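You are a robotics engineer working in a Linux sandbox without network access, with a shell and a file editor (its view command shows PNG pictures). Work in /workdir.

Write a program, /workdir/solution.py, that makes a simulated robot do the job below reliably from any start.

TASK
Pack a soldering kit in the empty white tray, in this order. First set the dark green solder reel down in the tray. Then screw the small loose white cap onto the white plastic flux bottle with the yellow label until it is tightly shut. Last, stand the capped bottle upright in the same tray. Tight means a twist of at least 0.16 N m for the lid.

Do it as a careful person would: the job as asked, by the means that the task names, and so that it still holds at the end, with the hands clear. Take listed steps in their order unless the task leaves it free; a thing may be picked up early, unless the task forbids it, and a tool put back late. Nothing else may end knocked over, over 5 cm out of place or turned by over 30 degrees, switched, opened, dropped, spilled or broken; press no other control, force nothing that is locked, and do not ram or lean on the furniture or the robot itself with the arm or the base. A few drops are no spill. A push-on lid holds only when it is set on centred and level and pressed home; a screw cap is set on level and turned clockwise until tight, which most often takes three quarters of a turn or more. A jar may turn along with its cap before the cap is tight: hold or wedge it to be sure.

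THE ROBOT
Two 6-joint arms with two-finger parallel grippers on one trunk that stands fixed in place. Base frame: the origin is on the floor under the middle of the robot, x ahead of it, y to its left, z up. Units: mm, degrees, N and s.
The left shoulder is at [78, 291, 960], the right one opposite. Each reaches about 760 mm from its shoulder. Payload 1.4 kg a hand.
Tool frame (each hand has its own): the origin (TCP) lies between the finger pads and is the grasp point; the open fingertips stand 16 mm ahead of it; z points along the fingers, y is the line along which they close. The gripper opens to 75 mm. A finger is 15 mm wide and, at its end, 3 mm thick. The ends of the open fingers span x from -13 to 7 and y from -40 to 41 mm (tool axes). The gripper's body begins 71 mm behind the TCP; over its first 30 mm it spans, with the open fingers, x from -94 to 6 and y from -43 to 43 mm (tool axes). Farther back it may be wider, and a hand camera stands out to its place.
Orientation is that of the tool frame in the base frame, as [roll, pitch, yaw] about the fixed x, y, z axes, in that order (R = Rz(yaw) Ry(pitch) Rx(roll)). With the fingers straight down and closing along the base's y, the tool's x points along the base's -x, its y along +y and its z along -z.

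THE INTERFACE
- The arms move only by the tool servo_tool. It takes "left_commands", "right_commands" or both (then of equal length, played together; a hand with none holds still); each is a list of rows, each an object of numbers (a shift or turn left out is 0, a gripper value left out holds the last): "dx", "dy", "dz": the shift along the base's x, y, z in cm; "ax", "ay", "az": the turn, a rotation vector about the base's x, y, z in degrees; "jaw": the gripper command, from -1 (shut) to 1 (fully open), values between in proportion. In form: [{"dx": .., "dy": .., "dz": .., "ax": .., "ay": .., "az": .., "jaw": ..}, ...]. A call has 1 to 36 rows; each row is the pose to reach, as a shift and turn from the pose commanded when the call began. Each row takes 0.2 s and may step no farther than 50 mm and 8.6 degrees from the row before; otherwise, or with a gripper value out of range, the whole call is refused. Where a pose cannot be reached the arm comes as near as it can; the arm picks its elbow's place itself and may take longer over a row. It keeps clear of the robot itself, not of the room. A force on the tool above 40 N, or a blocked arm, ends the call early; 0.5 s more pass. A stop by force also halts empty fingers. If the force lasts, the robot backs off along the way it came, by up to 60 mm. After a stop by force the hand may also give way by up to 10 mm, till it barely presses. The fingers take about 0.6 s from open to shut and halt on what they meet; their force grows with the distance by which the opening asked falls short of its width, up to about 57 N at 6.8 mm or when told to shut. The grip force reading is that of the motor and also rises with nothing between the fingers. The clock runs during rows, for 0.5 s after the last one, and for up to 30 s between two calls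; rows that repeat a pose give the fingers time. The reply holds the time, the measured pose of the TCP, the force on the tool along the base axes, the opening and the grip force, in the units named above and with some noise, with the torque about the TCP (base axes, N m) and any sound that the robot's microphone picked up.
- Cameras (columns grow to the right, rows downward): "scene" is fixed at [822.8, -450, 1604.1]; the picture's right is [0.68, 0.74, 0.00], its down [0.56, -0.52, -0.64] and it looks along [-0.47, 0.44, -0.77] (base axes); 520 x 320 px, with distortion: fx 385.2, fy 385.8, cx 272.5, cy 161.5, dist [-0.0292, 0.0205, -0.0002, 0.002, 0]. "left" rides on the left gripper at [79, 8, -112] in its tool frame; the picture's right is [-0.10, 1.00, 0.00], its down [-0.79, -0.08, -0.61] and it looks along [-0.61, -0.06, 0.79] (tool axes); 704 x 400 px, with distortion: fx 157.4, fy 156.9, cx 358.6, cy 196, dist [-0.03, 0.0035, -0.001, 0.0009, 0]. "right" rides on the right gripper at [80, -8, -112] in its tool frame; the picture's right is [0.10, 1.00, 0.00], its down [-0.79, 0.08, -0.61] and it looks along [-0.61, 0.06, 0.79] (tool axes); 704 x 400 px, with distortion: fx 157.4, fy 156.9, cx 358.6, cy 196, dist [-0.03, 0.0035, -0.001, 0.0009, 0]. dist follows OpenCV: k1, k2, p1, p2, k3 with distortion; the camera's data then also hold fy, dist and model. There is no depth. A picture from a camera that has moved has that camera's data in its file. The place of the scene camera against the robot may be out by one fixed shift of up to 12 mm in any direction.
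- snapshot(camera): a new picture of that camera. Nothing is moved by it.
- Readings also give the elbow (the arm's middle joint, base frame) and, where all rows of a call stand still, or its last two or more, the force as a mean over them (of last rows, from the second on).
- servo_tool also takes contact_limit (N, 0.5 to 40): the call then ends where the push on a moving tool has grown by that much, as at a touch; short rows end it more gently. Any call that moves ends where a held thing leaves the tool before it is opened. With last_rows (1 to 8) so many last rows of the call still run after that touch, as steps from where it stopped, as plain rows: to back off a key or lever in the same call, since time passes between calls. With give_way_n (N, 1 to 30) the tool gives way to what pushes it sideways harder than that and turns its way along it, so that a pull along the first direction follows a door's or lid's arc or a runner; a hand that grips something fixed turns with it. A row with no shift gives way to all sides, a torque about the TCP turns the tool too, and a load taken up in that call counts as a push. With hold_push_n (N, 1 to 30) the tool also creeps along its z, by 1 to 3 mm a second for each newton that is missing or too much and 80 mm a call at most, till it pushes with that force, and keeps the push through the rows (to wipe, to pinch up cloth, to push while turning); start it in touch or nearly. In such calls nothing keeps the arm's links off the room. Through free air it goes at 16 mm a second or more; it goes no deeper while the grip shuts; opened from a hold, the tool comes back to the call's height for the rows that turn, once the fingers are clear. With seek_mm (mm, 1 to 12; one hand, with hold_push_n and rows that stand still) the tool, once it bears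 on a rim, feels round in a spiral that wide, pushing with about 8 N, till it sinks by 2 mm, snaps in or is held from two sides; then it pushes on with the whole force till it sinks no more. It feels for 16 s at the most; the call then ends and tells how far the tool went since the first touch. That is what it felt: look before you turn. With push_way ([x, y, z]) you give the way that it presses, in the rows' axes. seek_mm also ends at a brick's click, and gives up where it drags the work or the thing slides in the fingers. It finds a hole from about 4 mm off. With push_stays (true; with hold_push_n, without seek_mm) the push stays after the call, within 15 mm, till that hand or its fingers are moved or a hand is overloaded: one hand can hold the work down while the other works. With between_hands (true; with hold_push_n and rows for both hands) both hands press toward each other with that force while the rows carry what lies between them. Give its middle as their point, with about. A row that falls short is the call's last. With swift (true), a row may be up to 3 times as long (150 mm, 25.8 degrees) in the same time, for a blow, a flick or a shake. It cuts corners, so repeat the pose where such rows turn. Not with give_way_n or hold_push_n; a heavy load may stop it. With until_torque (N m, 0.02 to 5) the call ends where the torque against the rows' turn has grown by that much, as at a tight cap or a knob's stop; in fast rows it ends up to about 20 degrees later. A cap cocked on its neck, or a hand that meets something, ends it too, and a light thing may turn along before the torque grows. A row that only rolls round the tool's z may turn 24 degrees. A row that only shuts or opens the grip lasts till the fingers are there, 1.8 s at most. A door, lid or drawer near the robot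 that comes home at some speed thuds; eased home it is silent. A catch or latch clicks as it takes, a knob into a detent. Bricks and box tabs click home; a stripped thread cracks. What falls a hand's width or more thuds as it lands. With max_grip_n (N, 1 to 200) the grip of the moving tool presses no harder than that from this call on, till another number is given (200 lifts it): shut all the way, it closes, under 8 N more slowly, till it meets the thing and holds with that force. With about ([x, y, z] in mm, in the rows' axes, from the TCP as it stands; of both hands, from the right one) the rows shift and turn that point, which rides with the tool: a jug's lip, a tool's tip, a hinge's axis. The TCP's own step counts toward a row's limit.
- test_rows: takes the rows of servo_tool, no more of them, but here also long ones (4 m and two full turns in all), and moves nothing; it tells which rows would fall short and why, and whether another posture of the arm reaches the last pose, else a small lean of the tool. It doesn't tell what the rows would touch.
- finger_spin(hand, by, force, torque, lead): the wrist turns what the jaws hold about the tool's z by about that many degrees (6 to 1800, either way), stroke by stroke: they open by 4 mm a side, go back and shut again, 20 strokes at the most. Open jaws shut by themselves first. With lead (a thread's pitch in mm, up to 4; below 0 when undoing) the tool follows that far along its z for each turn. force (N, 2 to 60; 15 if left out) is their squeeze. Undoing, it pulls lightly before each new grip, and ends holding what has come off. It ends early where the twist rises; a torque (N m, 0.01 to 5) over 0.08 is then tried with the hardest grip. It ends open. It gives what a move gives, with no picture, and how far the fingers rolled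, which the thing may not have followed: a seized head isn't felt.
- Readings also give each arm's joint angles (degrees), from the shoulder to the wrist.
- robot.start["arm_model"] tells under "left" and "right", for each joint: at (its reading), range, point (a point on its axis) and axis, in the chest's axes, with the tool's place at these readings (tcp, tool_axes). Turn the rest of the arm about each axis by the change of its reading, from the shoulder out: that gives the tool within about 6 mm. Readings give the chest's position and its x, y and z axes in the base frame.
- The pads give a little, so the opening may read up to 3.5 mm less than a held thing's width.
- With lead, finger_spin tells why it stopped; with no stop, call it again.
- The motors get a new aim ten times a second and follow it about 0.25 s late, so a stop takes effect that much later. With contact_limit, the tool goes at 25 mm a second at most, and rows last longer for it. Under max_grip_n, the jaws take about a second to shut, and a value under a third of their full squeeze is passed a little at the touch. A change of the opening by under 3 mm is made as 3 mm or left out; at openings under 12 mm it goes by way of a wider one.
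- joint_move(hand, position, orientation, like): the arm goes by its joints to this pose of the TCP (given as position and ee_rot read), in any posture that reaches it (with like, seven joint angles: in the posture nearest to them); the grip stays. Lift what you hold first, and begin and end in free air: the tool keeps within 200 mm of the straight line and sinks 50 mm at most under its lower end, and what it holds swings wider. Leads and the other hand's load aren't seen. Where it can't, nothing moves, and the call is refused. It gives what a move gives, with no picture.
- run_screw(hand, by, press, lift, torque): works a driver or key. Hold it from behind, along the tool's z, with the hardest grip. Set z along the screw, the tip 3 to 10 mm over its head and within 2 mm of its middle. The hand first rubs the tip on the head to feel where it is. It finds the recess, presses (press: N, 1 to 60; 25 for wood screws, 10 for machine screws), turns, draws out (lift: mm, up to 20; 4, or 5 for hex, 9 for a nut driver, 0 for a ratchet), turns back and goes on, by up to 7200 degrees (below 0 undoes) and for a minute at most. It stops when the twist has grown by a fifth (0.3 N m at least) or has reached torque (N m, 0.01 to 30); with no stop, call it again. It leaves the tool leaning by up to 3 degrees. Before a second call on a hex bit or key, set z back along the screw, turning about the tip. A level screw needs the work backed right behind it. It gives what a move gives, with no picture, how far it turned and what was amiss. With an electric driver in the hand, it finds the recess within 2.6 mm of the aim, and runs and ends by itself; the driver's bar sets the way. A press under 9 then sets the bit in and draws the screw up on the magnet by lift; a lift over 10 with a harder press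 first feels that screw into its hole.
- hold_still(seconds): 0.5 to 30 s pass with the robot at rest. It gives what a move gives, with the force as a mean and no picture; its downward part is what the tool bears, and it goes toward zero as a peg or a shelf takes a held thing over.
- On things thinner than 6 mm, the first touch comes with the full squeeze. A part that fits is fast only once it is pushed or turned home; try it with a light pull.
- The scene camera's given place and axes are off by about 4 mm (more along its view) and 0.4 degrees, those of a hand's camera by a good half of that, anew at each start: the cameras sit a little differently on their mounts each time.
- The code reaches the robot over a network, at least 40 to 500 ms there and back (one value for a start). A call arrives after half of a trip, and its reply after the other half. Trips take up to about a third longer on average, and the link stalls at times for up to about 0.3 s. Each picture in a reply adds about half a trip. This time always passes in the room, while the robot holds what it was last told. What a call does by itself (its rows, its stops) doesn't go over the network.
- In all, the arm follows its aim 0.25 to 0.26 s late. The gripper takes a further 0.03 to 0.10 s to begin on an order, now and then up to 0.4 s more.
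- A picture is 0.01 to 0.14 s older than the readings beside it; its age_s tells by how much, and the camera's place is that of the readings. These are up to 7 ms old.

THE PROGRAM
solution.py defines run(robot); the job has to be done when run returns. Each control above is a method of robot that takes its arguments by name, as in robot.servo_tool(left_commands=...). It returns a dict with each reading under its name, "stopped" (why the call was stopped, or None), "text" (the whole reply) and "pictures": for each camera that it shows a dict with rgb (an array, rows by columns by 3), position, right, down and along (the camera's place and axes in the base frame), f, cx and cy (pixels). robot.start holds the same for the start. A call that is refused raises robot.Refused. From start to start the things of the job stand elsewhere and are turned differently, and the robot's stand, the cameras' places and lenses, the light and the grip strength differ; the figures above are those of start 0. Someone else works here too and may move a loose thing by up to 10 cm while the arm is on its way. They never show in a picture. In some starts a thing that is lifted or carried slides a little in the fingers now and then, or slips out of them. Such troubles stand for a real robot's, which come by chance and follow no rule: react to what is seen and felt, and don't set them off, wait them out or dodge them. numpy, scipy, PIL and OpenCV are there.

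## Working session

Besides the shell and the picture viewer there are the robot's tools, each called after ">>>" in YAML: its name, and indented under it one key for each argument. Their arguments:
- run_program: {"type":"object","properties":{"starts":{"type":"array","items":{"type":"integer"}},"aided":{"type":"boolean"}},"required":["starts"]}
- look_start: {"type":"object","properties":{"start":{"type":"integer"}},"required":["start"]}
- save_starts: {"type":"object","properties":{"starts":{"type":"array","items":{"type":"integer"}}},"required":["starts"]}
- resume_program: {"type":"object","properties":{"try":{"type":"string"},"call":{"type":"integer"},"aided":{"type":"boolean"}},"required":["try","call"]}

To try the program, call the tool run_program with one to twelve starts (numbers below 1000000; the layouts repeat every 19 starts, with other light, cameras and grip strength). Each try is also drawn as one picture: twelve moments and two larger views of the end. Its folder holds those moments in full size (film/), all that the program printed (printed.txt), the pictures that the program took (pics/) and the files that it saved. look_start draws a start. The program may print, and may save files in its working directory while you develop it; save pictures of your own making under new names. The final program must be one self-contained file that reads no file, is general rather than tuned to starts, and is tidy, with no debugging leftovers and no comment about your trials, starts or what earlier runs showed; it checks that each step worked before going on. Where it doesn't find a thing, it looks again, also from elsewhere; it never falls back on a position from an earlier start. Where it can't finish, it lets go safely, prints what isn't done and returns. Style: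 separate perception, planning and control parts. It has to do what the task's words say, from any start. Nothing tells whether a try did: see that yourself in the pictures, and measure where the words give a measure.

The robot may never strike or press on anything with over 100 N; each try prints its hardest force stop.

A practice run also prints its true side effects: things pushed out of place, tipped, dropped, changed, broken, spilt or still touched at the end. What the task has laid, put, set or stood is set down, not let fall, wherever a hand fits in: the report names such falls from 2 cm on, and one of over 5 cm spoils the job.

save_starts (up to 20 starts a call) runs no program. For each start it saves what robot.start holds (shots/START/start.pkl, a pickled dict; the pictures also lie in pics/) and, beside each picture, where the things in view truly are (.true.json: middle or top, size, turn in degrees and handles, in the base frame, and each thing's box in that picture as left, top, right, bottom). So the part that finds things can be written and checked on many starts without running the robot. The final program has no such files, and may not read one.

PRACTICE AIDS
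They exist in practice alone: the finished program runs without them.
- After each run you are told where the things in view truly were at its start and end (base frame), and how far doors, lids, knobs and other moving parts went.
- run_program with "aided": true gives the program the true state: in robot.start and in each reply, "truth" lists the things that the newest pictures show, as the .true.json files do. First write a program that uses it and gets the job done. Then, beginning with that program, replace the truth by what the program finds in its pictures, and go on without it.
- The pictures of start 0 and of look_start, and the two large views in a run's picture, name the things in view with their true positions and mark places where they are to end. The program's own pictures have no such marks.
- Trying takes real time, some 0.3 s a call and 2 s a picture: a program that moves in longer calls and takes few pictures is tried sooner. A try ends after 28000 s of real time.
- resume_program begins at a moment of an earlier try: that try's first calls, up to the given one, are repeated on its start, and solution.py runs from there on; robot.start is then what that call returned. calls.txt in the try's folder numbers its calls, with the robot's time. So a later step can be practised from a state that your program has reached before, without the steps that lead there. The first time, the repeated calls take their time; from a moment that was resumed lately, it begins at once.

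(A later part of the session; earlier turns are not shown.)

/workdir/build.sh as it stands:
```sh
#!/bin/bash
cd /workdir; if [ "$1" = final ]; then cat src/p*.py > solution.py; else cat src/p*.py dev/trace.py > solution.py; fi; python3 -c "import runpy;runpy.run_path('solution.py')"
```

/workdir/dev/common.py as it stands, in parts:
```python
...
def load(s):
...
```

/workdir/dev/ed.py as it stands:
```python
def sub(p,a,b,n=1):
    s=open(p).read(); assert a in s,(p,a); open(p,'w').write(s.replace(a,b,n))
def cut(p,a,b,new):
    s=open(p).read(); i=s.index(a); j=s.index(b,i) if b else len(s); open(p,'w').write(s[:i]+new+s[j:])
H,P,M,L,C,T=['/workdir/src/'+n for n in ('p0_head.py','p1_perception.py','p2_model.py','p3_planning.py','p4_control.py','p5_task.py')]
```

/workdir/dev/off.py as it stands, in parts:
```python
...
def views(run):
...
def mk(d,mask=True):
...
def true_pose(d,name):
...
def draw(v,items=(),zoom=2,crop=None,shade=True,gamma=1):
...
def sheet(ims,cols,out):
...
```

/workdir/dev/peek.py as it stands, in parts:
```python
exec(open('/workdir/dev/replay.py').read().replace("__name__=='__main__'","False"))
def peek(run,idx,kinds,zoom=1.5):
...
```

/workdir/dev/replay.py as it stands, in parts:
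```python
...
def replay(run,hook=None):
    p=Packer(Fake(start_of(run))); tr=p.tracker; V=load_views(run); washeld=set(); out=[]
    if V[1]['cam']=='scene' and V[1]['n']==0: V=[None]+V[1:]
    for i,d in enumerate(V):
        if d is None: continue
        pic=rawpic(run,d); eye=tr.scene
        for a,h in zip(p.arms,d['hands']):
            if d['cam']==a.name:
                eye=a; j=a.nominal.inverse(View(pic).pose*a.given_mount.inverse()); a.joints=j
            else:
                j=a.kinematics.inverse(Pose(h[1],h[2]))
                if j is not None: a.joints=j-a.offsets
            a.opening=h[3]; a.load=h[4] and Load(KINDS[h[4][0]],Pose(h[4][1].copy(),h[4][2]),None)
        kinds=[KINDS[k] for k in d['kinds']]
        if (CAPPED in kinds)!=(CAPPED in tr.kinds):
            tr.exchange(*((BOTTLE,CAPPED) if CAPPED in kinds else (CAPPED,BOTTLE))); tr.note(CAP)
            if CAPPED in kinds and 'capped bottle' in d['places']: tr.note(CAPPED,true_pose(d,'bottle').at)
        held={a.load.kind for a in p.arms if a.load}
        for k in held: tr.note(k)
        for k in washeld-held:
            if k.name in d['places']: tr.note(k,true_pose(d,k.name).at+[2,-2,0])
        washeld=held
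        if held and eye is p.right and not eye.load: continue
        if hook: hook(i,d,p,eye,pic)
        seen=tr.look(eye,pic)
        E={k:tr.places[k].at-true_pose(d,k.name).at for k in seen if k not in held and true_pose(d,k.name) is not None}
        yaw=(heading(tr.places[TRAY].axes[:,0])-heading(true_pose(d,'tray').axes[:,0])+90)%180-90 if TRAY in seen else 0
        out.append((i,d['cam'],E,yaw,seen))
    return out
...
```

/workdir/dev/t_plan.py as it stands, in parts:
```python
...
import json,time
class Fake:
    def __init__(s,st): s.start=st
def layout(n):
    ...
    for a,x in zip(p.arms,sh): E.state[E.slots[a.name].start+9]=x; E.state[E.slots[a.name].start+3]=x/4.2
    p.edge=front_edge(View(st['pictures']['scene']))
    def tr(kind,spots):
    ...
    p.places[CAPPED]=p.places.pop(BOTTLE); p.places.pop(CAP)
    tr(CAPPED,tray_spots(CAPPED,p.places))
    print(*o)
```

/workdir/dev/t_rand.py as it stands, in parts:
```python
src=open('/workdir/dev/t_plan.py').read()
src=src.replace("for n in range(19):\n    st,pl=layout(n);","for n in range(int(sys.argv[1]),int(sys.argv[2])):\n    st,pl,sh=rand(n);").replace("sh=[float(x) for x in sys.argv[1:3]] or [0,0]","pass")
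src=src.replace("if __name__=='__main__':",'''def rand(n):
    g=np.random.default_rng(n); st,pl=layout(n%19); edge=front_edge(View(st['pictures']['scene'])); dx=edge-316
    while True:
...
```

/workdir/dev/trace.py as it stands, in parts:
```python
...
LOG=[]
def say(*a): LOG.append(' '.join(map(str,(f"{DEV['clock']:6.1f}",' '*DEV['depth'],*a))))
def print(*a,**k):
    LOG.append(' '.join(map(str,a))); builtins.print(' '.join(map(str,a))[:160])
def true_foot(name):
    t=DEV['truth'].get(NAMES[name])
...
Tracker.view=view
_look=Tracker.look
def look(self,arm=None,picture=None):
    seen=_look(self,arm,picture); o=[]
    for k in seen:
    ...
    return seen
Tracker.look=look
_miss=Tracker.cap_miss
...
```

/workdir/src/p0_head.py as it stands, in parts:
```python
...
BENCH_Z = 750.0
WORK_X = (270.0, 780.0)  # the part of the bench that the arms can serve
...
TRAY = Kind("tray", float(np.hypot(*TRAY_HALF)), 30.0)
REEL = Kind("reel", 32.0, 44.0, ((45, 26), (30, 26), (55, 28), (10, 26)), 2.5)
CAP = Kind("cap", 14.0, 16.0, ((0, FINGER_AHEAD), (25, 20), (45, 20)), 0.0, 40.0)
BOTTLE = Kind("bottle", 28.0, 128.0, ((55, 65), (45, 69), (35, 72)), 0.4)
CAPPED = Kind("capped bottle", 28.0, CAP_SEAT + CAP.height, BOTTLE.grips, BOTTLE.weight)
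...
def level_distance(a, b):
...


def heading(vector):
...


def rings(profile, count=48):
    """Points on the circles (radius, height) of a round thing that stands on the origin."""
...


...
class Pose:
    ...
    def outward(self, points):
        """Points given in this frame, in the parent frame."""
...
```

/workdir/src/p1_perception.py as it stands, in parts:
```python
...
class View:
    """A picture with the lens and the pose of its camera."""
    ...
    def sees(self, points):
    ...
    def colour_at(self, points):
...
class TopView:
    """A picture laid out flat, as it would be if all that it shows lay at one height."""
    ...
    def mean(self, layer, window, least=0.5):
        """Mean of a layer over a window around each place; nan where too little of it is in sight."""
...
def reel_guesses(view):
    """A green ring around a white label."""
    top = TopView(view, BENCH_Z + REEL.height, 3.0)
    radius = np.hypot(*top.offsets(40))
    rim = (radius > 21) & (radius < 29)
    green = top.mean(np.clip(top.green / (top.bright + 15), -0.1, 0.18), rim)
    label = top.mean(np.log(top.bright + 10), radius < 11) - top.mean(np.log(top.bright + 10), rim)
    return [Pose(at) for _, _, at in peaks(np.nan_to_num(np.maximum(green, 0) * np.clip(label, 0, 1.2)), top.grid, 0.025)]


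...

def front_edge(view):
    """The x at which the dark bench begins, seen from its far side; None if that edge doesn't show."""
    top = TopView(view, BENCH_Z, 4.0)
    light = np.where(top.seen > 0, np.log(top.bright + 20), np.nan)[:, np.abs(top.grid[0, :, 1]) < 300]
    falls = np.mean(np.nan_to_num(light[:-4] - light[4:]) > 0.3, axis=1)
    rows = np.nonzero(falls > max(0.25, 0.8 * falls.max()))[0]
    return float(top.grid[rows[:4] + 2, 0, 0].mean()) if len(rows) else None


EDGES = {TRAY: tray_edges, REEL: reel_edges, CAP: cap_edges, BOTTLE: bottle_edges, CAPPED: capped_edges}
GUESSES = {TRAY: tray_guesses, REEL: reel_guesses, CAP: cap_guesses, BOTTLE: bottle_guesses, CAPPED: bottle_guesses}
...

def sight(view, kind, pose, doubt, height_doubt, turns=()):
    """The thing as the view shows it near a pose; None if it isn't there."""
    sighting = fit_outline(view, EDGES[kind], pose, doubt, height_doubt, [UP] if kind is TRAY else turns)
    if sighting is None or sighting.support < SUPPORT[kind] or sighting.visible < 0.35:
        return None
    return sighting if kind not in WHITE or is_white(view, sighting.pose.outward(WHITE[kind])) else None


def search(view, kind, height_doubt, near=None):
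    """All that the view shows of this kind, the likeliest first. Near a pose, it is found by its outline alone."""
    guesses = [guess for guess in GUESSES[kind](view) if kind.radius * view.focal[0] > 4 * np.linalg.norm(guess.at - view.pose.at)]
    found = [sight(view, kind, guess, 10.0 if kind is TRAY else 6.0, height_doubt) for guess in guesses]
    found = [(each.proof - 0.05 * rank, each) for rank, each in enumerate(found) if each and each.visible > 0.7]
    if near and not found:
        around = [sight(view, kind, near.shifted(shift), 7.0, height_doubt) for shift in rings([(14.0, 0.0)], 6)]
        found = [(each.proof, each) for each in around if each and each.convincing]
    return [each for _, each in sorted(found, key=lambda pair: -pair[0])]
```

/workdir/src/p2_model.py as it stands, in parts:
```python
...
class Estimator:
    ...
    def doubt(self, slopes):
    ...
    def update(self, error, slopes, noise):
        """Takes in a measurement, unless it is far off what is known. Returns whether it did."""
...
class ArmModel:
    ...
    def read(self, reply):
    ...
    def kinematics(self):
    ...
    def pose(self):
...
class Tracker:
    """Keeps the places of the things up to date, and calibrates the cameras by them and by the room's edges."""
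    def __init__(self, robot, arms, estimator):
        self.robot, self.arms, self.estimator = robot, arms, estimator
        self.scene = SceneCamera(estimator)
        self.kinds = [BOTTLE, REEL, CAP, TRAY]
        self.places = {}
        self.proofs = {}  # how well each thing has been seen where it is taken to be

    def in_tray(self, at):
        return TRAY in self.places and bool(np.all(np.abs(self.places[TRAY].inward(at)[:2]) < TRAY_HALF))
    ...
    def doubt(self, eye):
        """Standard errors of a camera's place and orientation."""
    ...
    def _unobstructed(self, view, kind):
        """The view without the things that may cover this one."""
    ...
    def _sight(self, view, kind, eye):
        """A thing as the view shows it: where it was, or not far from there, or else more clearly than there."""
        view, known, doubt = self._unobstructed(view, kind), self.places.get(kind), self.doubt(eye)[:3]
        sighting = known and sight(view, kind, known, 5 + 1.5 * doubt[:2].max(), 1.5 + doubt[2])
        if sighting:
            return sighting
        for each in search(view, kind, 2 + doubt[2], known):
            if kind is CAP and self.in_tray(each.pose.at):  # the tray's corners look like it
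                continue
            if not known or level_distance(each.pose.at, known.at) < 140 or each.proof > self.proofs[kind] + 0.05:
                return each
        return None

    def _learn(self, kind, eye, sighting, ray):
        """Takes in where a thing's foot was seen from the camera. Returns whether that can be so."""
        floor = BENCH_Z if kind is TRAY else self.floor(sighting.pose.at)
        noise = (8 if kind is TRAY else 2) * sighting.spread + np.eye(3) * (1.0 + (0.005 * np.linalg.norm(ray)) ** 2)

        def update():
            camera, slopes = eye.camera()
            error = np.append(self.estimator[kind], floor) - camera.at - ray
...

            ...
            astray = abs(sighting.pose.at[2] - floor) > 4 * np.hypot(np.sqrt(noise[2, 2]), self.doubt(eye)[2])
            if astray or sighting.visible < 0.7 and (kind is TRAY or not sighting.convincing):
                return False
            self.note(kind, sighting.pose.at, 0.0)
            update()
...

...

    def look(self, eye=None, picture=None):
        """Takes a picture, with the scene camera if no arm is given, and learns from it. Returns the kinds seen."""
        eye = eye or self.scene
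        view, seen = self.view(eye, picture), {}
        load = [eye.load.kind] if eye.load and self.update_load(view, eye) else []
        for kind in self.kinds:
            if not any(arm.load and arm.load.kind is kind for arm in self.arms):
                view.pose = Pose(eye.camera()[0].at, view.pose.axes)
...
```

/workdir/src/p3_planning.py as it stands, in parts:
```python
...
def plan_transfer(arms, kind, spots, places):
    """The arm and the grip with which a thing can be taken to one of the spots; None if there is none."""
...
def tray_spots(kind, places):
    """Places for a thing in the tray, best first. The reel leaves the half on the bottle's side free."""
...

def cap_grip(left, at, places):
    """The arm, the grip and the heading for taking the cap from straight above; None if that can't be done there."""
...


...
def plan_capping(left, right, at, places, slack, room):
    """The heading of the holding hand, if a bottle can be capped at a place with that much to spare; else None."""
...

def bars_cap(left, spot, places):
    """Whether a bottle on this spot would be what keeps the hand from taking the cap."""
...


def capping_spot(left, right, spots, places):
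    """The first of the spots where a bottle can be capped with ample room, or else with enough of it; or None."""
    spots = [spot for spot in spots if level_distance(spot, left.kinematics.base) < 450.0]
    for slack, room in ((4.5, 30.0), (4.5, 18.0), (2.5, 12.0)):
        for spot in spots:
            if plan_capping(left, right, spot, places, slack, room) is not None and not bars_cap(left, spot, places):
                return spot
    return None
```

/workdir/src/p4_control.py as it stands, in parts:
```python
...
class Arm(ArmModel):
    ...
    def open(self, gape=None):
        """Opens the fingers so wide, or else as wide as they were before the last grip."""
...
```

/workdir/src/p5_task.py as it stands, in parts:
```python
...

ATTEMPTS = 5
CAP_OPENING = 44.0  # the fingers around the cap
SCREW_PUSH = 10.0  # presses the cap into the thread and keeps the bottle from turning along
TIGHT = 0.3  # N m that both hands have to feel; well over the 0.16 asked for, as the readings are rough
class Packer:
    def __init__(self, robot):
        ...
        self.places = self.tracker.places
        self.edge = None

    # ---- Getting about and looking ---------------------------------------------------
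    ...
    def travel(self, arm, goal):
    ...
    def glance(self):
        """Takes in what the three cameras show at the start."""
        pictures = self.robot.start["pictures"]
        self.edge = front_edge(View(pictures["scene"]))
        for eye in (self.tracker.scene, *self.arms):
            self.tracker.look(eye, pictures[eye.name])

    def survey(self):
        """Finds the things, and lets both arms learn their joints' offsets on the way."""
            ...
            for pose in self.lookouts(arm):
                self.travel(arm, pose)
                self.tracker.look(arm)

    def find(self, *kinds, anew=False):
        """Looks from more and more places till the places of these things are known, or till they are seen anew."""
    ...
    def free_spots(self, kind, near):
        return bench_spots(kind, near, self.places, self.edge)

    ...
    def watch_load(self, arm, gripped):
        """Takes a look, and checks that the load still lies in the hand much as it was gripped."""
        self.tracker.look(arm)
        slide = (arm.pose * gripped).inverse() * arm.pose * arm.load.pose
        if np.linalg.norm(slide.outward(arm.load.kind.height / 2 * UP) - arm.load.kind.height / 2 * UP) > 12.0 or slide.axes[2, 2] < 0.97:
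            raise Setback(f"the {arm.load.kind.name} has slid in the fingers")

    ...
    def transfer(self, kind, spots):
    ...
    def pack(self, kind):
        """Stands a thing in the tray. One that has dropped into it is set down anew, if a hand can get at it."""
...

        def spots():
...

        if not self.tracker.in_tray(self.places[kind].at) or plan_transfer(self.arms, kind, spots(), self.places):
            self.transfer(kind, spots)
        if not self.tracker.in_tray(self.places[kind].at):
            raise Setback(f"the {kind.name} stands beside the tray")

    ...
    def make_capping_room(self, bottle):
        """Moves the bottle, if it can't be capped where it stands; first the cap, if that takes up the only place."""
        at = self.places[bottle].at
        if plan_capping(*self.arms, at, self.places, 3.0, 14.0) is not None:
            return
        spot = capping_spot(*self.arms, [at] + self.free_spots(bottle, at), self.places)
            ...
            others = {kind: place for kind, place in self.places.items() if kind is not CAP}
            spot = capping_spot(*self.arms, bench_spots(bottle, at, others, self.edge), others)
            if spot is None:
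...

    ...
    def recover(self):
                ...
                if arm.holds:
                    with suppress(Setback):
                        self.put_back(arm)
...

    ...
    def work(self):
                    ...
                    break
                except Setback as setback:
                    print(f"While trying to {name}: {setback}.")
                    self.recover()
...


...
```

```bash
cd /workdir && cat > /tmp/e2.py <<'EOF'
exec(open('/workdir/dev/ed.py').read())
cut(P,'def front_edge(view):','EDGES = {','''def front_edge(views):
    """An x from which on there is surely bench, by where it shows darker than the floor; None if it doesn't."""
    falls = []
    for view in views:
        top = TopView(view, BENCH_Z, 4.0)
        light = np.where(top.seen > 0, np.log(top.bright + 20), np.nan)[:, np.abs(top.grid[0, :, 1]) < 300]
        falls.append(np.mean(np.nan_to_num(light[:-4] - light[4:]) > 0.3, axis=1))
    profile = np.convolve(np.mean(falls, axis=0), np.full(3, 1 / 3), "same")
    return WORK_X[0] + 4.0 * (profile.argmax() + 2) + 10.0 if profile.max() > 0.2 else None


''')
sub(P,"top.grid, 0.025)]","top.grid, 0.015, 8)]")
sub(P,'''def sight(view, kind''','''def has_reel_top(view, pose):
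    """Whether there is an evenly green ring around a light label."""
    ring, label = (pose.outward(rings([(radius, REEL.height) for radius in radii], 24)) for radii in ((25, 28), (3, 8)))
    ring, label = (view.colour_at(points)[view.sees(points)] + [15, 0, 0] for points in (ring, label))
    if len(ring) < 12 or len(label) < 6:
        return False
    shades = np.c_[np.log(ring[:, 0]), ring[:, 1:] / ring[:, :1]]
    usual = np.median(shades, axis=0)
    even = np.mean(np.all(np.abs(shades - usual) < [0.25, 0.1, 0.1], axis=1))
    return even > 0.65 and usual[1] > 0.03 and np.log(label[:, 0].mean()) > usual[0] + 0.55


def sight(view, kind''')
sub(P,'''    found = [(each.proof - 0.05 * rank, each) for rank, each in enumerate(found) if each and each.visible > 0.7]
''','''    found = [(each.proof - 0.03 * rank, each) for rank, each in enumerate(found) if each and each.visible > 0.7
             and (kind is not REEL or each.convincing or has_reel_top(view, each.pose))]
''')
cut(M,'''        if sighting:
            return sighting
        for each in search''','    def _learn','''        proof = max(self.proofs[kind], sighting.proof if sighting else 0.0) if known else 0.0
        if not sighting or proof < 0.62:
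            for each in search(view, kind, 2 + doubt[2], known):
                if kind is CAP and self.in_tray(each.pose.at):  # the tray's corners look like it
                    continue
                if each.proof > proof + 0.05 or not sighting and level_distance(each.pose.at, known.at) < 140:
                    return each
        return sighting

''')
sub(M,'''        eye = eye or self.scene
        view, seen = self.view(eye, picture), {}
''','''        eye = eye or self.scene
        view, seen = self.view(eye, picture), {}
        self.last_view = view
''')
sub(M,'''        self.proofs = {}  # how well each thing has been seen where it is taken to be
''','''        self.proofs = {}  # how well each thing has been seen where it is taken to be
        self.last_view = None
''')
EOF
python3 /tmp/e2.py; cat > /tmp/d4.py <<'EOF'
exec(open('/workdir/dev/off.py').read())
for run in sorted(glob.glob('/workdir/runs/02[78]*')+glob.glob('/workdir/runs/030*')):
    V=pickle.load(open(run+'/views.pkl','rb'))[:9]; n=int(run.split('start')[-1])
    print(n,n%19,front_edge([mk(d) for d in V]),round(min(true_pose(V[-1],k).at[0] for k in ('reel','cap','bottle','tray'))),end=' | ')
EOF
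python3 /tmp/d4.py
```

```text
12 12 368.0 419 | 15 15 328.0 384 | 18 18 408.0 469 | 21 2 412.0 468 | 32 13 328.0 387 | 35 16 372.0 407 | 7 7 328.0 359 | 9 9 408.0 489 | 19 0 372.0 423 | 20 1 372.0 400 | 22 3 368.0 432 | 23 4 412.0 474 | 24 5 368.0 418 | 25 6 412.0 486 | 26 7 328.0 359 | 27 8 372.0 428 | 28 9 412.0 489 | 29 10 368.0 398 | 30 11 372.0 486 | 31 12 372.0 419 | 30 11 372.0 486 | 33 14 372.0 477 | 34 15 324.0 384 | 36 17 408.0 472 | 37 18 412.0 469 | 38 0 368.0 423 | 39 1 372.0 400 | 40 2 408.0 468 | 41 3 372.0 432 | 42 4 412.0 474 | 43 5 372.0 418 | 44 6 412.0 486 | 
```

```bash
cd /workdir && cat > /tmp/e3.py <<'EOF'
exec(open('/workdir/dev/ed.py').read())
sub(M,'''        self.last_view = None
''','''        self.overviews, self.edge = [], None
''')
cut(M,'''    def look(self, eye=None, picture=None):''','''        load = [eye.load.kind]''','''    def look(self, eye=None):
        """Takes a picture, with the scene camera if no arm is given, and learns from it. Returns the kinds seen."""
        eye = eye or self.scene
        return self.study(self.view(eye), eye)

    def overlook(self, eye, picture=None):
        """Learns from a picture that shows much of the bench, and so also where the bench begins."""
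        self.overviews.append(self.view(eye, picture))
        self.study(self.overviews[-1], eye)
        self.edge = front_edge(self.overviews)

    def study(self, view, eye):
        seen = {}
''')
sub(T,'''        self.edge = None
''','')
cut(T,'''        pictures = self.robot.start["pictures"]''','    def survey','''        for eye in (self.tracker.scene, *self.arms):
            self.tracker.overlook(eye, self.robot.start["pictures"][eye.name])

''')
sub(T,'''                self.travel(arm, pose)
                self.tracker.look(arm)

    def find''','''                self.travel(arm, pose)
                self.tracker.overlook(arm)

    def find''')
sub(T,'self.places, self.edge)','self.places, self.tracker.edge)')
sub(T,'others, self.edge)','others, self.tracker.edge)')
s=open(T).read().replace('suppress(Setback)','suppress(*TROUBLES)'); open(T,'w').write(s)
sub(T,'''                except Setback as setback:
                    print(f"While trying to {name}: {setback}.")''','''                except TROUBLES as trouble:
                    print(f"While trying to {name}: {trouble}.")''')
sub(T,'''ATTEMPTS = 5
''','''ATTEMPTS = 5
TROUBLES = (Setback, LookupError, ValueError, cv2.error)  # none of these may leave a thing hanging in the hand
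''')
D='/workdir/dev/trace.py'
sub(D,'''_look=Tracker.look
def look(self,arm=None,picture=None):
    seen=_look(self,arm,picture); o=[]''','''_look=Tracker.study
def look(self,view,arm):
    seen=_look(self,view,arm); o=[]''')
sub(D,'Tracker.look=look','Tracker.study=look')
sub(D,'P.edge','P.tracker.edge')
sub(D,'''def print(*a,**k):
''','''def print(*a,**k):
    if sys.exc_info()[0] not in (None,Setback): LOG.append(traceback.format_exc())
''')
sub('/workdir/dev/replay.py','seen=tr.look(eye,pic)','seen=tr.study(tr.view(eye,pic),eye)')
sub('/workdir/dev/t_plan.py',"p.edge=front_edge(View(st['pictures']['scene']))","p.tracker.edge=EDGE[n%19]")
sub('/workdir/dev/t_plan.py',"class Fake:","EDGE=dict(zip(range(19),[370,370,410,370,410,370,410,328,370,410,370,370,370,328,370,328,370,410,410]))\nclass Fake:")
sub('/workdir/dev/t_rand.py',"edge=front_edge(View(st['pictures']['scene'])); dx=edge-316","dx={328:0,370:50,410:100}[EDGE[n%19]]")
EOF
python3 /tmp/e3.py; ./build.sh; time OMP_NUM_THREADS=1 python3 dev/replay.py 030 028
```

```text
028_start19 views 39 {'tray': 36, 'reel': 30, 'cap': 17, 'bott': 25, 'capp': 12} rms 2.8 
028_start20 views 37 {'tray': 30, 'reel': 29, 'cap': 17, 'bott': 19, 'capp': 12} rms 2.7 
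028_start22 views 46 {'tray': 38, 'reel': 37, 'cap': 17, 'bott': 25, 'capp': 12} rms 2.0 0s:tray[ 0 10]
028_start23 views 37 {'tray': 25, 'reel': 28, 'cap': 14, 'bott': 18, 'capp': 12} rms 4.5 1l:bottle[ 3 -8] 2r:tray[ 6 -7]
028_start24 views 38 {'tray': 21, 'reel': 26, 'cap': 18, 'bott': 19, 'capp': 12} rms 4.3 0s:bottle[-8 -6] 0s:reel[-10  -2] 0s:cap[-9 -7] 0s:tray[-9 -4]
028_start25 views 41 {'tray': 20, 'reel': 26, 'cap': 16, 'bott': 21, 'capp': 12} rms 2.7 0s:bottle[-1  9] 0s:reel[-2 10] 0s:tray[-1 10]
028_start26 views 50 {'tray': 29, 'reel': 29, 'cap': 33, 'bott': 31, 'capp': 12} rms 2.2 0s:reel[-7  5]
028_start27 views 39 {'tray': 35, 'reel': 37, 'cap': 16, 'bott': 17, 'capp': 12} rms 3.7 
028_start28 views 58 {'tray': 42, 'reel': 35, 'cap': 31, 'bott': 31, 'capp': 15} rms 5.0 16r:tray[15 12] 17l:tray[12  9] 18l:tray[10  7] 19l:tray[10  6] 20l:tray[10  5] 21l:tray[9 4] 22l:tray[9 3] 23l:tray[8 3] 24l:tray[8 3] 25l:tray[8 2] 24l:yaw4
028_start29 views 37 {'tray': 33, 'reel': 31, 'cap': 17, 'bott': 19, 'capp': 12} rms 2.9 0s:reel[-6 -5] 0s:tray[-4 -7]
028_start30 views 55 {'tray': 39, 'reel': 34, 'cap': 21, 'bott': 25, 'capp': 23} rms 2.8 0s:bottle[2 8] 0s:reel[ 1 10] 0s:tray[2 8] 1l:reel[9 8]
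028_start31 views 44 {'tray': 34, 'reel': 30, 'cap': 20, 'bott': 29, 'capp': 12} rms 2.7 
030_start30 views 45 {'tray': 33, 'reel': 29, 'cap': 19, 'bott': 23, 'capp': 13} rms 2.7 0s:bottle[2 8] 0s:reel[ 1 10] 0s:tray[2 8]
030_start33 views 75 {'tray': 39, 'reel': 41, 'cap': 48, 'bott': 29, 'capp': 0} rms 2.9 0s:reel[ 4 10] 0s:tray[5 7]
030_start34 views 44 {'tray': 32, 'reel': 32, 'cap': 17, 'bott': 31, 'capp': 12} rms 2.8 0s:bottle[8 2] 0s:reel[8 4] 0s:tray[7 4]
030_start36 views 20 {'tray': 13, 'reel': 15, 'cap': 11, 'bott': 16, 'capp': 0} rms 4.8 0s:reel[4 7] 17r:tray[ 4 20] 18r:tray[ 2 20]
030_start37 views 50 {'tray': 35, 'reel': 31, 'cap': 26, 'bott': 31, 'capp': 11} rms 3.5  17r:yaw-4
030_start38 views 38 {'tray': 33, 'reel': 28, 'cap': 15, 'bott': 24, 'capp': 12} rms 3.0 
030_start39 views 38 {'tray': 29, 'reel': 30, 'cap': 18, 'bott': 20, 'capp': 12} rms 2.2 0s:reel[-5  6] 0s:tray[-5  6]
030_start40 views 38 {'tray': 18, 'reel': 25, 'cap': 19, 'bott': 18, 'capp': 12} rms 3.1 0s:bottle[ 2 -9] 0s:cap[ 1 -9]
030_start41 views 52 {'tray': 42, 'reel': 44, 'cap': 19, 'bott': 28, 'capp': 12} rms 3.2 0s:tray[-3  8] 18r:reel[3 9]
030_start42 views 38 {'tray': 27, 'reel': 28, 'cap': 16, 'bott': 19, 'capp': 12} rms 5.4 1l:tray[14 -2] 2r:tray[14 -3] 3l:tray[11 -3] 5l:tray[10 -3]
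030_start43 views 38 {'tray': 20, 'reel': 26, 'cap': 19, 'bott': 19, 'capp': 12} rms 3.7 
030_start44 views 37 {'tray': 20, 'reel': 25, 'cap': 14, 'bott': 16, 'capp': 12} rms 2.3 
real	2m27.916s
user	4m47.174s
sys	0m1.391s
```

```bash
cd /workdir && cat > /tmp/d5.py <<'EOF'
exec(open('/workdir/dev/replay.py').read().split("\nif __na"+"me__")[0])
ims=[]
for run,idx in (('028_start28',(15,16)),('030_start36',(16,17)),('030_start42',(1,2))):
    run='/workdir/runs/'+run
    _s=Tracker._sight; cur={}
    def hook(i,d,p,eye,pic): cur.update(i=i,d=d)
    def sg(self,view,kind,eye):
        r=_s(self,view,kind,eye)
        if kind is TRAY and cur['i'] in idx:
            v=self._unobstructed(view,kind); t=true_pose(cur['d'],'tray')
            print(run[-7:],cur['i'],r and (r.pose.at-t.at,round(r.support,2),round(r.visible,2),np.sqrt(np.diag(r.spread)),heading(r.pose.axes[:,0])-heading(t.axes[:,0])),self.places[TRAY].at-t.at if TRAY in self.places else None)
            ims.append(draw(v,[(TRAY,t,(0,255,0))]+([(TRAY,r.pose,(255,0,0))] if r else []),zoom=1))
        if cur['i']>max(idx): raise StopIteration
        return r
    Tracker._sight=sg
    try: replay(run,hook)
    except StopIteration: pass
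    Tracker._sight=_s
sheet(ims,2,'a.png')
EOF
OMP_NUM_THREADS=1 python3 /tmp/d5.py
```

```text
start28 15 (array([-2.89,  0.79, -0.61]), 1.0, 0.63, array([2.46, 2.32, 0.82]), 180.25425780489363) [0.25 0.63 0.  ]
start28 16 (array([14.78, 12.8 , -0.42]), 0.91, 0.75, array([0.32, 0.85, 0.5 ]), 179.9451615781768) [-0.32  0.19  0.  ]
start36 16 (array([ 0.19,  2.48, -0.65]), 0.81, 0.78, array([5.34, 1.22, 0.6 ]), 179.47293375828838) [-0.76  1.76  0.  ]
start36 17 (array([-5.65, 25.93, -7.55]), 0.87, 0.71, array([1.88, 1.13, 1.2 ]), 179.8213282922255) [-0.76  1.82  0.  ]
start42 1 (array([20.88, -3.84,  0.24]), 1.0, 0.38, array([1.72, 0.96, 1.95]), 179.0815491586862) [5.21 3.63 0.  ]
start42 2 (array([10.82, -8.33,  3.49]), 0.98, 0.63, array([2.66, 4.19, 2.85]), 180.11092498309515) [14.28 -1.58  0.  ]
```

View /workdir/view/a.png

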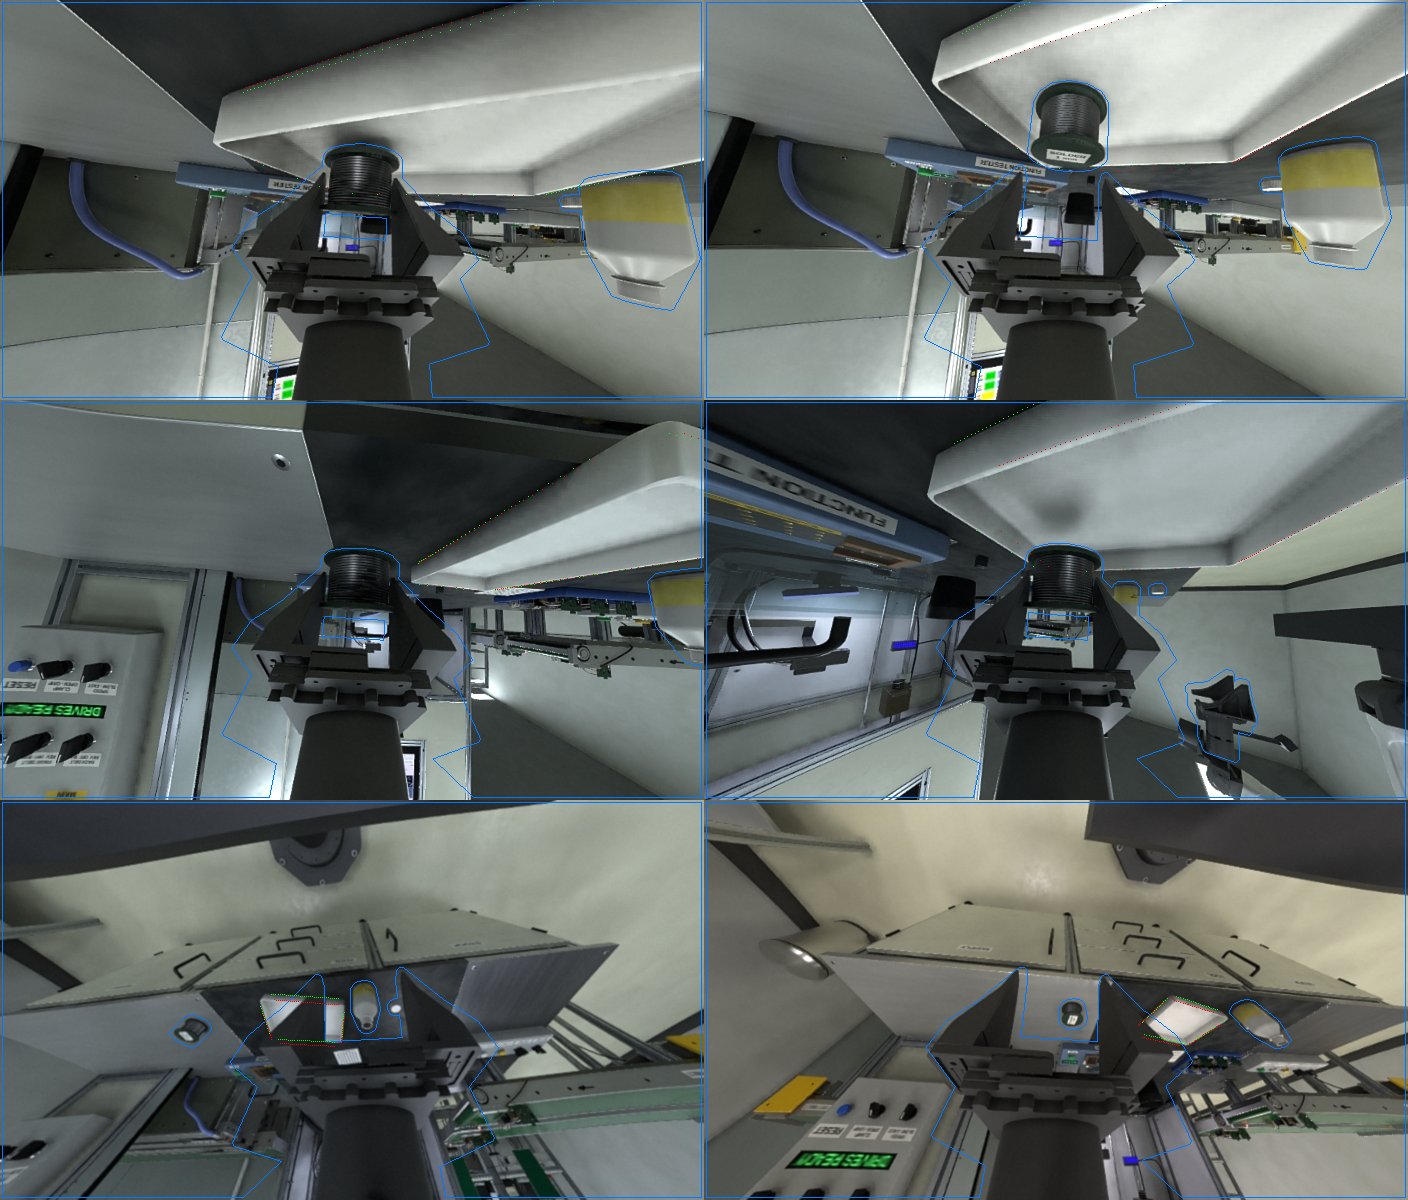

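```bash
cd /workdir && cat > /tmp/e4.py <<'EOF'
exec(open('/workdir/dev/ed.py').read())
sub(M,'''            if astray or sighting.visible < 0.7 and (kind is TRAY or not sighting.convincing):
                return False
''','''            if kind is TRAY:  # from close by, its rim is easily taken for its foot
                partial = sighting.visible < 0.7 or np.linalg.norm(ray) < 2 * TRAY.radius
            else:
                partial = sighting.visible < 0.7 and not sighting.convincing
            if astray or partial:
                return False
''')
sub(M,'''    def look(self, eye=None):
        """Takes a picture, with the scene camera if no arm is given, and learns from it. Returns the kinds seen."""
        eye = eye or self.scene
        return self.study(self.view(eye), eye)
''','''    def look(self, eye=None, kinds=None):
        """Takes a picture, with the scene camera if no arm is given, and learns from it. Returns the kinds seen."""
        eye = eye or self.scene
        return self.study(self.view(eye), eye, kinds)
''')
sub(M,"def study(self, view, eye):","def study(self, view, eye, kinds=None):")
sub(M,'''        for kind in self.kinds:
            if not any(arm.load''','''        for kind in kinds or self.kinds:
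            if not any(arm.load''')
sub(T,'''        """Takes a look, and checks that the load still lies in the hand much as it was gripped."""
        self.tracker.look(arm)
''','''        """Takes a look, and checks that the load still lies in the hand much as it was gripped."""
        if TRAY not in self.tracker.look(arm):
            self.tracker.look(kinds=[TRAY])
''')
D='/workdir/dev/trace.py'
sub(D,'''def look(self,view,arm):
    seen=_look(self,view,arm); o=[]''','''def look(self,view,arm,kinds=None):
    seen=_look(self,view,arm,kinds); o=[]''')
EOF
python3 /tmp/e4.py; ./build.sh; cat dev/stress.sh; time OMP_NUM_THREADS=1 python3 dev/t_plan.py | cut -c1-230
```

```text
export OMP_NUM_THREADS=1; (python3 dev/t_plan.py -25 -25 > /tmp/a.txt 2>&1 & python3 dev/t_plan.py 25 25 > /tmp/b.txt 2>&1; wait;python3 dev/t_plan.py -25 25 > /tmp/c.txt 2>&1 & python3 dev/t_plan.py 10 -25 > /tmp/d.txt 2>&1; wait); for f in a b c d; do python3 - /tmp/$f.txt <<'E'
import sys,re
for l in open(sys.argv[1]):
    print(l.split()[0]+':'+','.join(re.findall(r'bott . |cap [lr] |moved \d+|NO\w+|no place|gap \d+|hold sw-?\d+|\w+Error|\d+\.\ds(?<!0\.\ds)',l)).replace('moved ','').replace('hold ','').replace(' ',''),end='  ')
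print('\n')
E
done
0 reel r t45 sw0/20 el130/94 | gap 50 in47 z1000 out34 0.1s hold sw0 el120 screw el[84, 68, 72] | cap sw0 el92 | capp l t55 sw0/0 el145/107 |
1 reel r t45 sw0/0 el148/129 | gap 64 in51 z1000 out36 0.1s hold sw0 el116 screw el[96, 83, 86] | cap sw-20 el61 | capp l t55 sw0/20 el153/73 |
2 reel r t45 sw0/0 el127/122 | gap 56 in54 z1000 out38 0.1s hold sw-12 el86 screw el[69, 47, 52] | cap sw60 el87 | capp l t55 sw0/0 el135/88 |
3 reel r t45 sw0/0 el125/111 | bott l t55 sw0/0 el130/135 | moved 22 | gap 50 in33 z991 out33 0.0s hold sw0 el103 screw el[68, 46, 51] | cap sw0 el92 | capp l t55 sw0/-20 el135/84 |
4 reel r t45 sw0/0 el116/103 | gap 50 in33 z991 out33 0.1s hold sw0 el104 screw el[70, 49, 54] | cap sw100 el68 | capp l t55 sw0/-20 el136/99 |
5 reel r t45 sw0/60 el115/112 | gap 32 in47 z1000 out32 0.1s hold sw0 el130 screw el[75, 57, 61] | cap sw60 el97 | capp l t55 sw0/0 el139/99 |
6 reel r t45 sw0/-20 el102/113 | gap 56 in34 z992 out34 0.0s hold sw0 el92 screw el[69, 49, 54] | cap sw40 el68 | capp l t55 sw0/0 el136/93 |
7 reel r t45 sw0/40 el162/131 | bott l t55 sw0/0 el135/138 | moved 33 | gap 31 in61 z1000 out61 0.1s hold sw-36 el90 screw el[74, 56, 60] | cap sw100 el111 | capp l t55 sw0/0 el138/134 |
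8 reel r t45 sw0/60 el137/89 | gap 52 in46 z1000 out31 0.1s hold sw0 el134 screw el[66, 42, 48] | cap sw0 el59 | capp l t55 sw0/0 el134/53 |
9 reel r t45 sw20/0 el65/108 | bott l t55 sw0/0 el130/134 | moved 21 | gap 58 in32 z990 out32 0.0s hold sw0 el112 screw el[67, 45, 50] | cap sw100 el52 | capp l t55 sw0/0 el134/91 |
10 reel r t45 sw0/40 el118/105 | gap 56 in50 z1000 out36 0.1s hold sw0 el120 screw el[94, 81, 84] | cap sw0 el65 | capp l t55 sw0/-40 el152/73 |
11 reel r t45 sw0/-20 el109/116 | bott l t55 sw0/0 el132/138 | moved 30 | gap 33 in61 z1000 out61 0.1s hold sw-36 el90 screw el[73, 55, 59] | cap sw40 el72 | capp l t55 sw0/0 el138/105 |
12 reel r t45 sw0/40 el124/104 | bott l t55 sw0/0 el132/138 | moved 24 | gap 41 in67 z1000 out67 0.1s hold sw-48 el61 screw el[74, 56, 60] | cap sw80 el107 | capp l t55 sw0/-20 el138/128 |
13 reel r t45 sw80/0 el119/149 | bott l t55 sw0/0 el133/135 | moved 17 | gap 52 in51 z1000 out37 0.1s hold sw-12 el111 screw el[68, 46, 51] | cap sw100 el112 | capp l t55 sw0/0 el135/107 |
14 reel r t45 sw0/0 el105/125 | gap 43 in33 z991 out33 0.1s hold sw0 el103 screw el[68, 47, 52] | cap sw20 el51 | capp l t55 sw0/0 el135/98 |
15 reel r t45 sw0/20 el153/111 | bott l t55 sw0/0 el151/145 | moved 58 | gap 30 in59 z1000 out59 0.1s hold sw-24 el97 screw el[84, 69, 72] | cap sw60 el104 | capp l t55 sw0/0 el145/130 |
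16 reel r t45 sw0/40 el151/107 | gap 50 in47 z1000 out33 0.1s hold sw0 el130 screw el[79, 62, 66] | cap sw0 el81 | capp l t55 sw0/-40 el142/78 |
17 reel r t45 sw40/20 el100/98 | bott l t55 sw0/0 el120/136 | moved 95 | gap 44 in33 z991 out33 0.0s hold sw0 el108 screw el[70, 50, 55] | cap sw60 el83 | capp l t55 sw0/0 el136/95 |
18 reel r t45 sw60/-20 el88/120 | gap 45 in55 z1000 out55 0.1s hold sw-24 el101 screw el[69, 48, 53] | cap sw0 el78 | capp l t55 sw0/0 el135/92 |
real	0m6.046s
user	0m5.855s
sys	0m0.150s
```

```bash
cd /workdir && export OMP_NUM_THREADS=1; (python3 dev/t_rand.py 0 200 > /tmp/ra.txt 2>&1 & python3 dev/t_rand.py 200 400 > /tmp/rb.txt 2>&1; wait); cat /tmp/ra.txt /tmp/rb.txt | grep -E "NO|no place|Error|no hand" | cut -c1-300; wc -l /tmp/ra.txt /tmp/rb.txt; python3 - <<'EOF'
exec(open('/workdir/dev/t_plan.py').read().split("if __na"+"me__")[0])
for n in range(19):
    st,pl=layout(n); print(n,EDGE[n],*[(k.name,np.int32(v.at[:2]).tolist()) for k,v in pl.items()],round(heading(pl[TRAY].axes[:,0])))
EOF
```

```text
# 55 [ 546 -118] [ 466 -388] [480 205] [558 220] 108 [-12.  10.] 55 reel r t45 sw0/0 el136/122 | gap 90 in35 z994 out35 0.1s hold sw0 el91 screw el[68, 47, 52] | cap: NONE moved 0 | cap NONE capp l t55 sw0/0 el135/63 |
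# 60 [ 475 -184] [ 667 -231] [491 204] [568 207] 10 [9. 5.] 60 reel r t45 sw40/0 el56/132 | gap 84 in34 z993 out34 0.0s hold sw0 el87 screw el[72, 53, 58] | cap: NONE moved 0 | cap NONE capp l t55 sw0/0 el137/92 |
# 80 [ 601 -156] [ 625 -409] [513 206] [595 235] 138 [9. 1.] 80 reel r t45 sw0/20 el86/102 | bott l t55 sw0/0 el132/134 | moved 15 | gap 100 in34 z992 out34 0.1s hold sw0 el78 screw el[67, 45, 50] | cap: NONE moved 0 | cap NONE capped bottle: NONE
# 208 [504 -61] [ 515 -266] [589 162] [576 229] 35 [-2.  9.] 208 reel r t45 sw20/0 el123/110 | bott l t55 sw0/0 el106/134 | moved 107 | gap 45 in35 z994 out35 0.1s hold sw0 el82 screw el[66, 44, 49] | cap: NONE moved 0 | cap NONE capp l t55 sw0/0 el134/108 |
  200 /tmp/ra.txt
  200 /tmp/rb.txt
  400 total
0 370 ('tray', [512, -75]) ('reel', [483, -223]) ('cap', [432, 270]) ('bottle', [423, 121]) 81
1 370 ('tray', [503, -118]) ('reel', [414, -371]) ('cap', [490, 172]) ('bottle', [400, 160]) 131
2 410 ('tray', [509, -69]) ('reel', [503, -334]) ('cap', [468, 270]) ('bottle', [491, 200]) -87
3 370 ('tray', [549, -96]) ('reel', [508, -288]) ('cap', [432, 270]) ('bottle', [500, 151]) 161
4 410 ('tray', [546, -30]) ('reel', [535, -391]) ('cap', [540, 239]) ('bottle', [474, 150]) -13
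5 370 ('tray', [462, -157]) ('reel', [534, -414]) ('cap', [418, 170]) ('bottle', [423, 74]) 0
6 410 ('tray', [521, -128]) ('reel', [587, -333]) ('cap', [501, 270]) ('bottle', [486, 188]) 8
7 328 ('tray', [394, -55]) ('reel', [359, -295]) ('cap', [416, 220]) ('bottle', [488, 184]) 0
8 370 ('tray', [550, -182]) ('reel', [434, -451]) ('cap', [490, 167]) ('bottle', [428, 43]) 173
9 410 ('tray', [521, -131]) ('reel', [675, -319]) ('cap', [570, 270]) ('bottle', [489, 124]) -142
10 370 ('tray', [524, -86]) ('reel', [525, -397]) ('cap', [490, 214]) ('bottle', [398, 141]) 169
11 370 ('tray', [486, -13]) ('reel', [560, -228]) ('cap', [490, 239]) ('bottle', [496, 170]) -85
12 370 ('tray', [466, 17]) ('reel', [511, -243]) ('cap', [419, 270]) ('bottle', [502, 196]) -179
13 328 ('tray', [420, -118]) ('reel', [387, -293]) ('cap', [394, 170]) ('bottle', [480, 130]) -58
14 370 ('tray', [500, -67]) ('reel', [578, -311]) ('cap', [519, 220]) ('bottle', [477, 151]) 123
15 328 ('tray', [430, -38]) ('reel', [384, -204]) ('cap', [415, 270]) ('bottle', [402, 142]) 86
16 370 ('tray', [512, -88]) ('reel', [407, -318]) ('cap', [456, 220]) ('bottle', [415, 81]) 176
17 410 ('tray', [517, -125]) ('reel', [558, -274]) ('cap', [472, 220]) ('bottle', [548, 192]) -97
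18 410 ('tray', [499, -60]) ('reel', [542, -199]) ('cap', [469, 270]) ('bottle', [472, 140]) -90
```

```bash
cd /workdir && cat > /tmp/e5.py <<'EOF'
exec(open('/workdir/dev/ed.py').read())
cut(L,'def bars_cap','def capping_spot','''def cap_access(left, places):
    """How well the hand gets at the cap: 2 from straight above or if it is on already, 1 only aslant, 0 not at all."""
    if CAP not in places or cap_grip(left, places[CAP].at, places):
        return 2
    return int(plan_transfer([left], CAP, [places[CAP].at], places) is not None)


''')
cut(L,'''    spots = [spot for spot in spots if level_distance(spot, left.kinematics.base) < 450.0]''','''# ====''','''    spots = [spot for spot in spots if level_distance(spot, left.kinematics.base) < 450.0]
    access = cap_access(left, {kind: place for kind, place in places.items() if kind is not BOTTLE})
    for slack, room in ((4.5, 30.0), (4.5, 18.0), (2.5, 12.0)):
        for spot in spots:
            if (plan_capping(left, right, spot, places, slack, room) is not None
                    and cap_access(left, {**places, BOTTLE: Pose(spot)}) >= access):
                return spot
    return None


''')
sub(L,'def cap_grip(left','''def relay_spots(arms, kind, spots, places):
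    """The first few of the spots from which one of the arms could take a thing on into the tray."""
    goals = tray_spots(kind, places)
    return list(islice((spot for spot in spots[::3] if plan_transfer(arms, kind, goals, {**places, kind: Pose(spot)})), 10))


def cap_grip(left''')
sub(T,'''        if plan_capping(*self.arms, at, self.places, 3.0, 14.0) is not None:
            return''','''        if plan_capping(*self.arms, at, self.places, 3.0, 14.0) is not None and cap_access(self.left, self.places):
            return''')
sub(T,'''"""Moves the bottle, if it can't be capped where it stands; first the cap, if that takes up the only place."""''','''"""Moves the bottle if it can't be capped where it stands or bars the cap; first the cap, if that is in the way."""''')
sub(T,'''        if not self.tracker.in_tray(self.places[kind].at) or plan_transfer(self.arms, kind, spots(), self.places):
            self.transfer(kind, spots)
''','''        if plan_transfer(self.arms, kind, spots(), self.places):
            self.transfer(kind, spots)
        elif not self.tracker.in_tray(self.places[kind].at):
            relays = relay_spots(self.arms, kind, self.free_spots(kind, self.places[kind].at), self.places)
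            self.transfer(kind, lambda: relays)
            self.transfer(kind, spots)
''')
sub('/workdir/dev/t_plan.py',"    tr(CAPPED,tray_spots(CAPPED,p.places))","    p.find=lambda *a:None\n    try: p.pack(CAPPED)\n    except Setback as e: o.append(str(e))")
EOF
python3 /tmp/e5.py;  export OMP_NUM_THREADS=1; time (python3 dev/t_rand.py 0 300 > /tmp/ra.txt 2>&1 & python3 dev/t_rand.py 300 600 > /tmp/rb.txt 2>&1; wait); cat /tmp/ra.txt /tmp/rb.txt | grep -E "NO|no place|Error|no hand|^# (55|60|80|208) " | cut -c1-330; wc -l /tmp/ra.txt /tmp/rb.txt
```

```text
NameError: name 'bars_cap' is not defined
NameError: name 'bars_cap' is not defined
  8 /tmp/ra.txt
  8 /tmp/rb.txt
 16 totalTraceback (most recent call last):
  File "/tmp/e5.py", line 10, in <module>
    cut(L,'''    spots = [spot for spot in spots if level_distance(spot, left.kinematics.base) < 450.0]''','''# ====''','''    spots = [spot for spot in spots if level_distance(spot, left.kinematics.base) < 450.0]
    ~~~^^^^^^^^^^^^^^^^^^^^^^^^^^^^^^^^^^^^^^^^^^^^^^^^^^^^^^^^^^^^^^^^^^^^^^^^^^^^^^^^^^^^^^^^^^^^^^^^^^^^^^^^^^^^^^^^^^^^^^^^^^^^^^^^^^^^^^^^^^^^^^^^^^^^^^^^^^^^^^^^^^^^^^^^^^^^^^^^^^^^^^^^^^^^^^^^^^^^^^^^^^^^^^
        access = cap_access(left, {kind: place for kind, place in places.items() if kind is not BOTTLE})
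        ^^^^^^^^^^^^^^^^^^^^^^^^^^^^^^^^^^^^^^^^^^^^^^^^^^^^^^^^^^^^^^^^^^^^^^^^^^^^^^^^^^^^^^^^^^^^^^^^
    ...<7 lines>...
    
    
    ''')
    ^^^^
  File "<string>", line 4, in cut
ValueError: substring not found

real	0m0.515s
user	0m0.881s
sys	0m0.079s
```

```bash
cd /workdir && python3 - <<'EOF'
s=open('/tmp/e5.py').read()
i=s.index("cut(L,'def bars_cap'"); j=s.index("cut(L,'''    spots = [spot")
s=s[:i]+s[j:]
s=s.replace("'''# ====''',","None,")
exec(s)
EOF
tail -c 300 src/p3_planning.py | cat -A | tail -5; head -3 src/p4_control.py; export OMP_NUM_THREADS=1; time (python3 dev/t_rand.py 0 300 > /tmp/ra.txt 2>&1 & python3 dev/t_rand.py 300 600 > /tmp/rb.txt 2>&1; wait); cat /tmp/ra.txt /tmp/rb.txt | grep -E "NO|no place|Error|no hand|^# (55|60|80|208) " | cut -c1-330; wc -l /tmp/ra.txt /tmp/rb.txt
```

```text
                    and cap_access(left, {**places, BOTTLE: Pose(spot)}) >= access):$
                return spot$
    return None$
$
$
# ======================================================================================
# Control
# ======================================================================================
# 55 [ 546 -118] [ 466 -388] [480 205] [558 220] 108 [-12.  10.] 55 reel r t45 sw0/0 el136/122 | bott l t55 sw0/0 el135/139 | moved 14 | gap 94 in36 z994 out36 0.1s hold sw0 el92 screw el[74, 56, 60] | cap sw100 el49 | capp l t55 sw0/0 el139/63 | moved 322 |
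# 60 [ 475 -184] [ 667 -231] [491 204] [568 207] 10 [9. 5.] 60 reel r t45 sw40/0 el56/132 | bott l t55 sw0/0 el137/140 | moved 14 | gap 79 in35 z993 out35 0.1s hold sw0 el92 screw el[77, 60, 64] | cap sw100 el54 | capp l t55 sw0/0 el140/92 | moved 348 |
# 80 [ 601 -156] [ 625 -409] [513 206] [595 235] 138 [9. 1.] 80 reel r t45 sw0/20 el86/102 | bott l t55 sw0/0 el132/136 | moved 16 | gap 100 in34 z992 out34 0.0s hold sw0 el83 screw el[70, 50, 55] | cap l t25 sw-20/20 el70/121 | moved 157 | cap sw80 el102 | capp r t55 sw0/0 el56/94 | moved 348 |
# 208 [504 -61] [ 515 -266] [589 162] [576 229] 35 [-2.  9.] 208 reel r t45 sw20/0 el123/110 | bott l t55 sw0/0 el106/136 | moved 108 | gap 41 in35 z993 out35 0.0s hold sw0 el91 screw el[69, 48, 53] | cap l t25 sw0/-60 el75/110 | moved 138 | cap sw80 el98 | capp l t55 sw0/0 el136/108 | moved 220 |
# 496 [ 600 -122] [ 716 -245] [480 132] [562 270] 54 [ 2. -6.] 496 reel: NONE bott l t55 sw0/0 el133/134 | moved 8 | gap 84 in32 z990 out32 0.0s hold sw0 el104 screw el[67, 45, 50] | cap sw80 el48 | capp l t55 sw0/0 el134/60 | moved 272 |
   300 /tmp/ra.txt
   300 /tmp/rb.txt
   600 total
real	1m50.485s
user	3m29.170s
sys	0m2.253s
```

```bash
cd /workdir && ./build.sh && python3 -c "import ast;ast.parse(open('solution.py').read())"
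```

```text
(no output)
```

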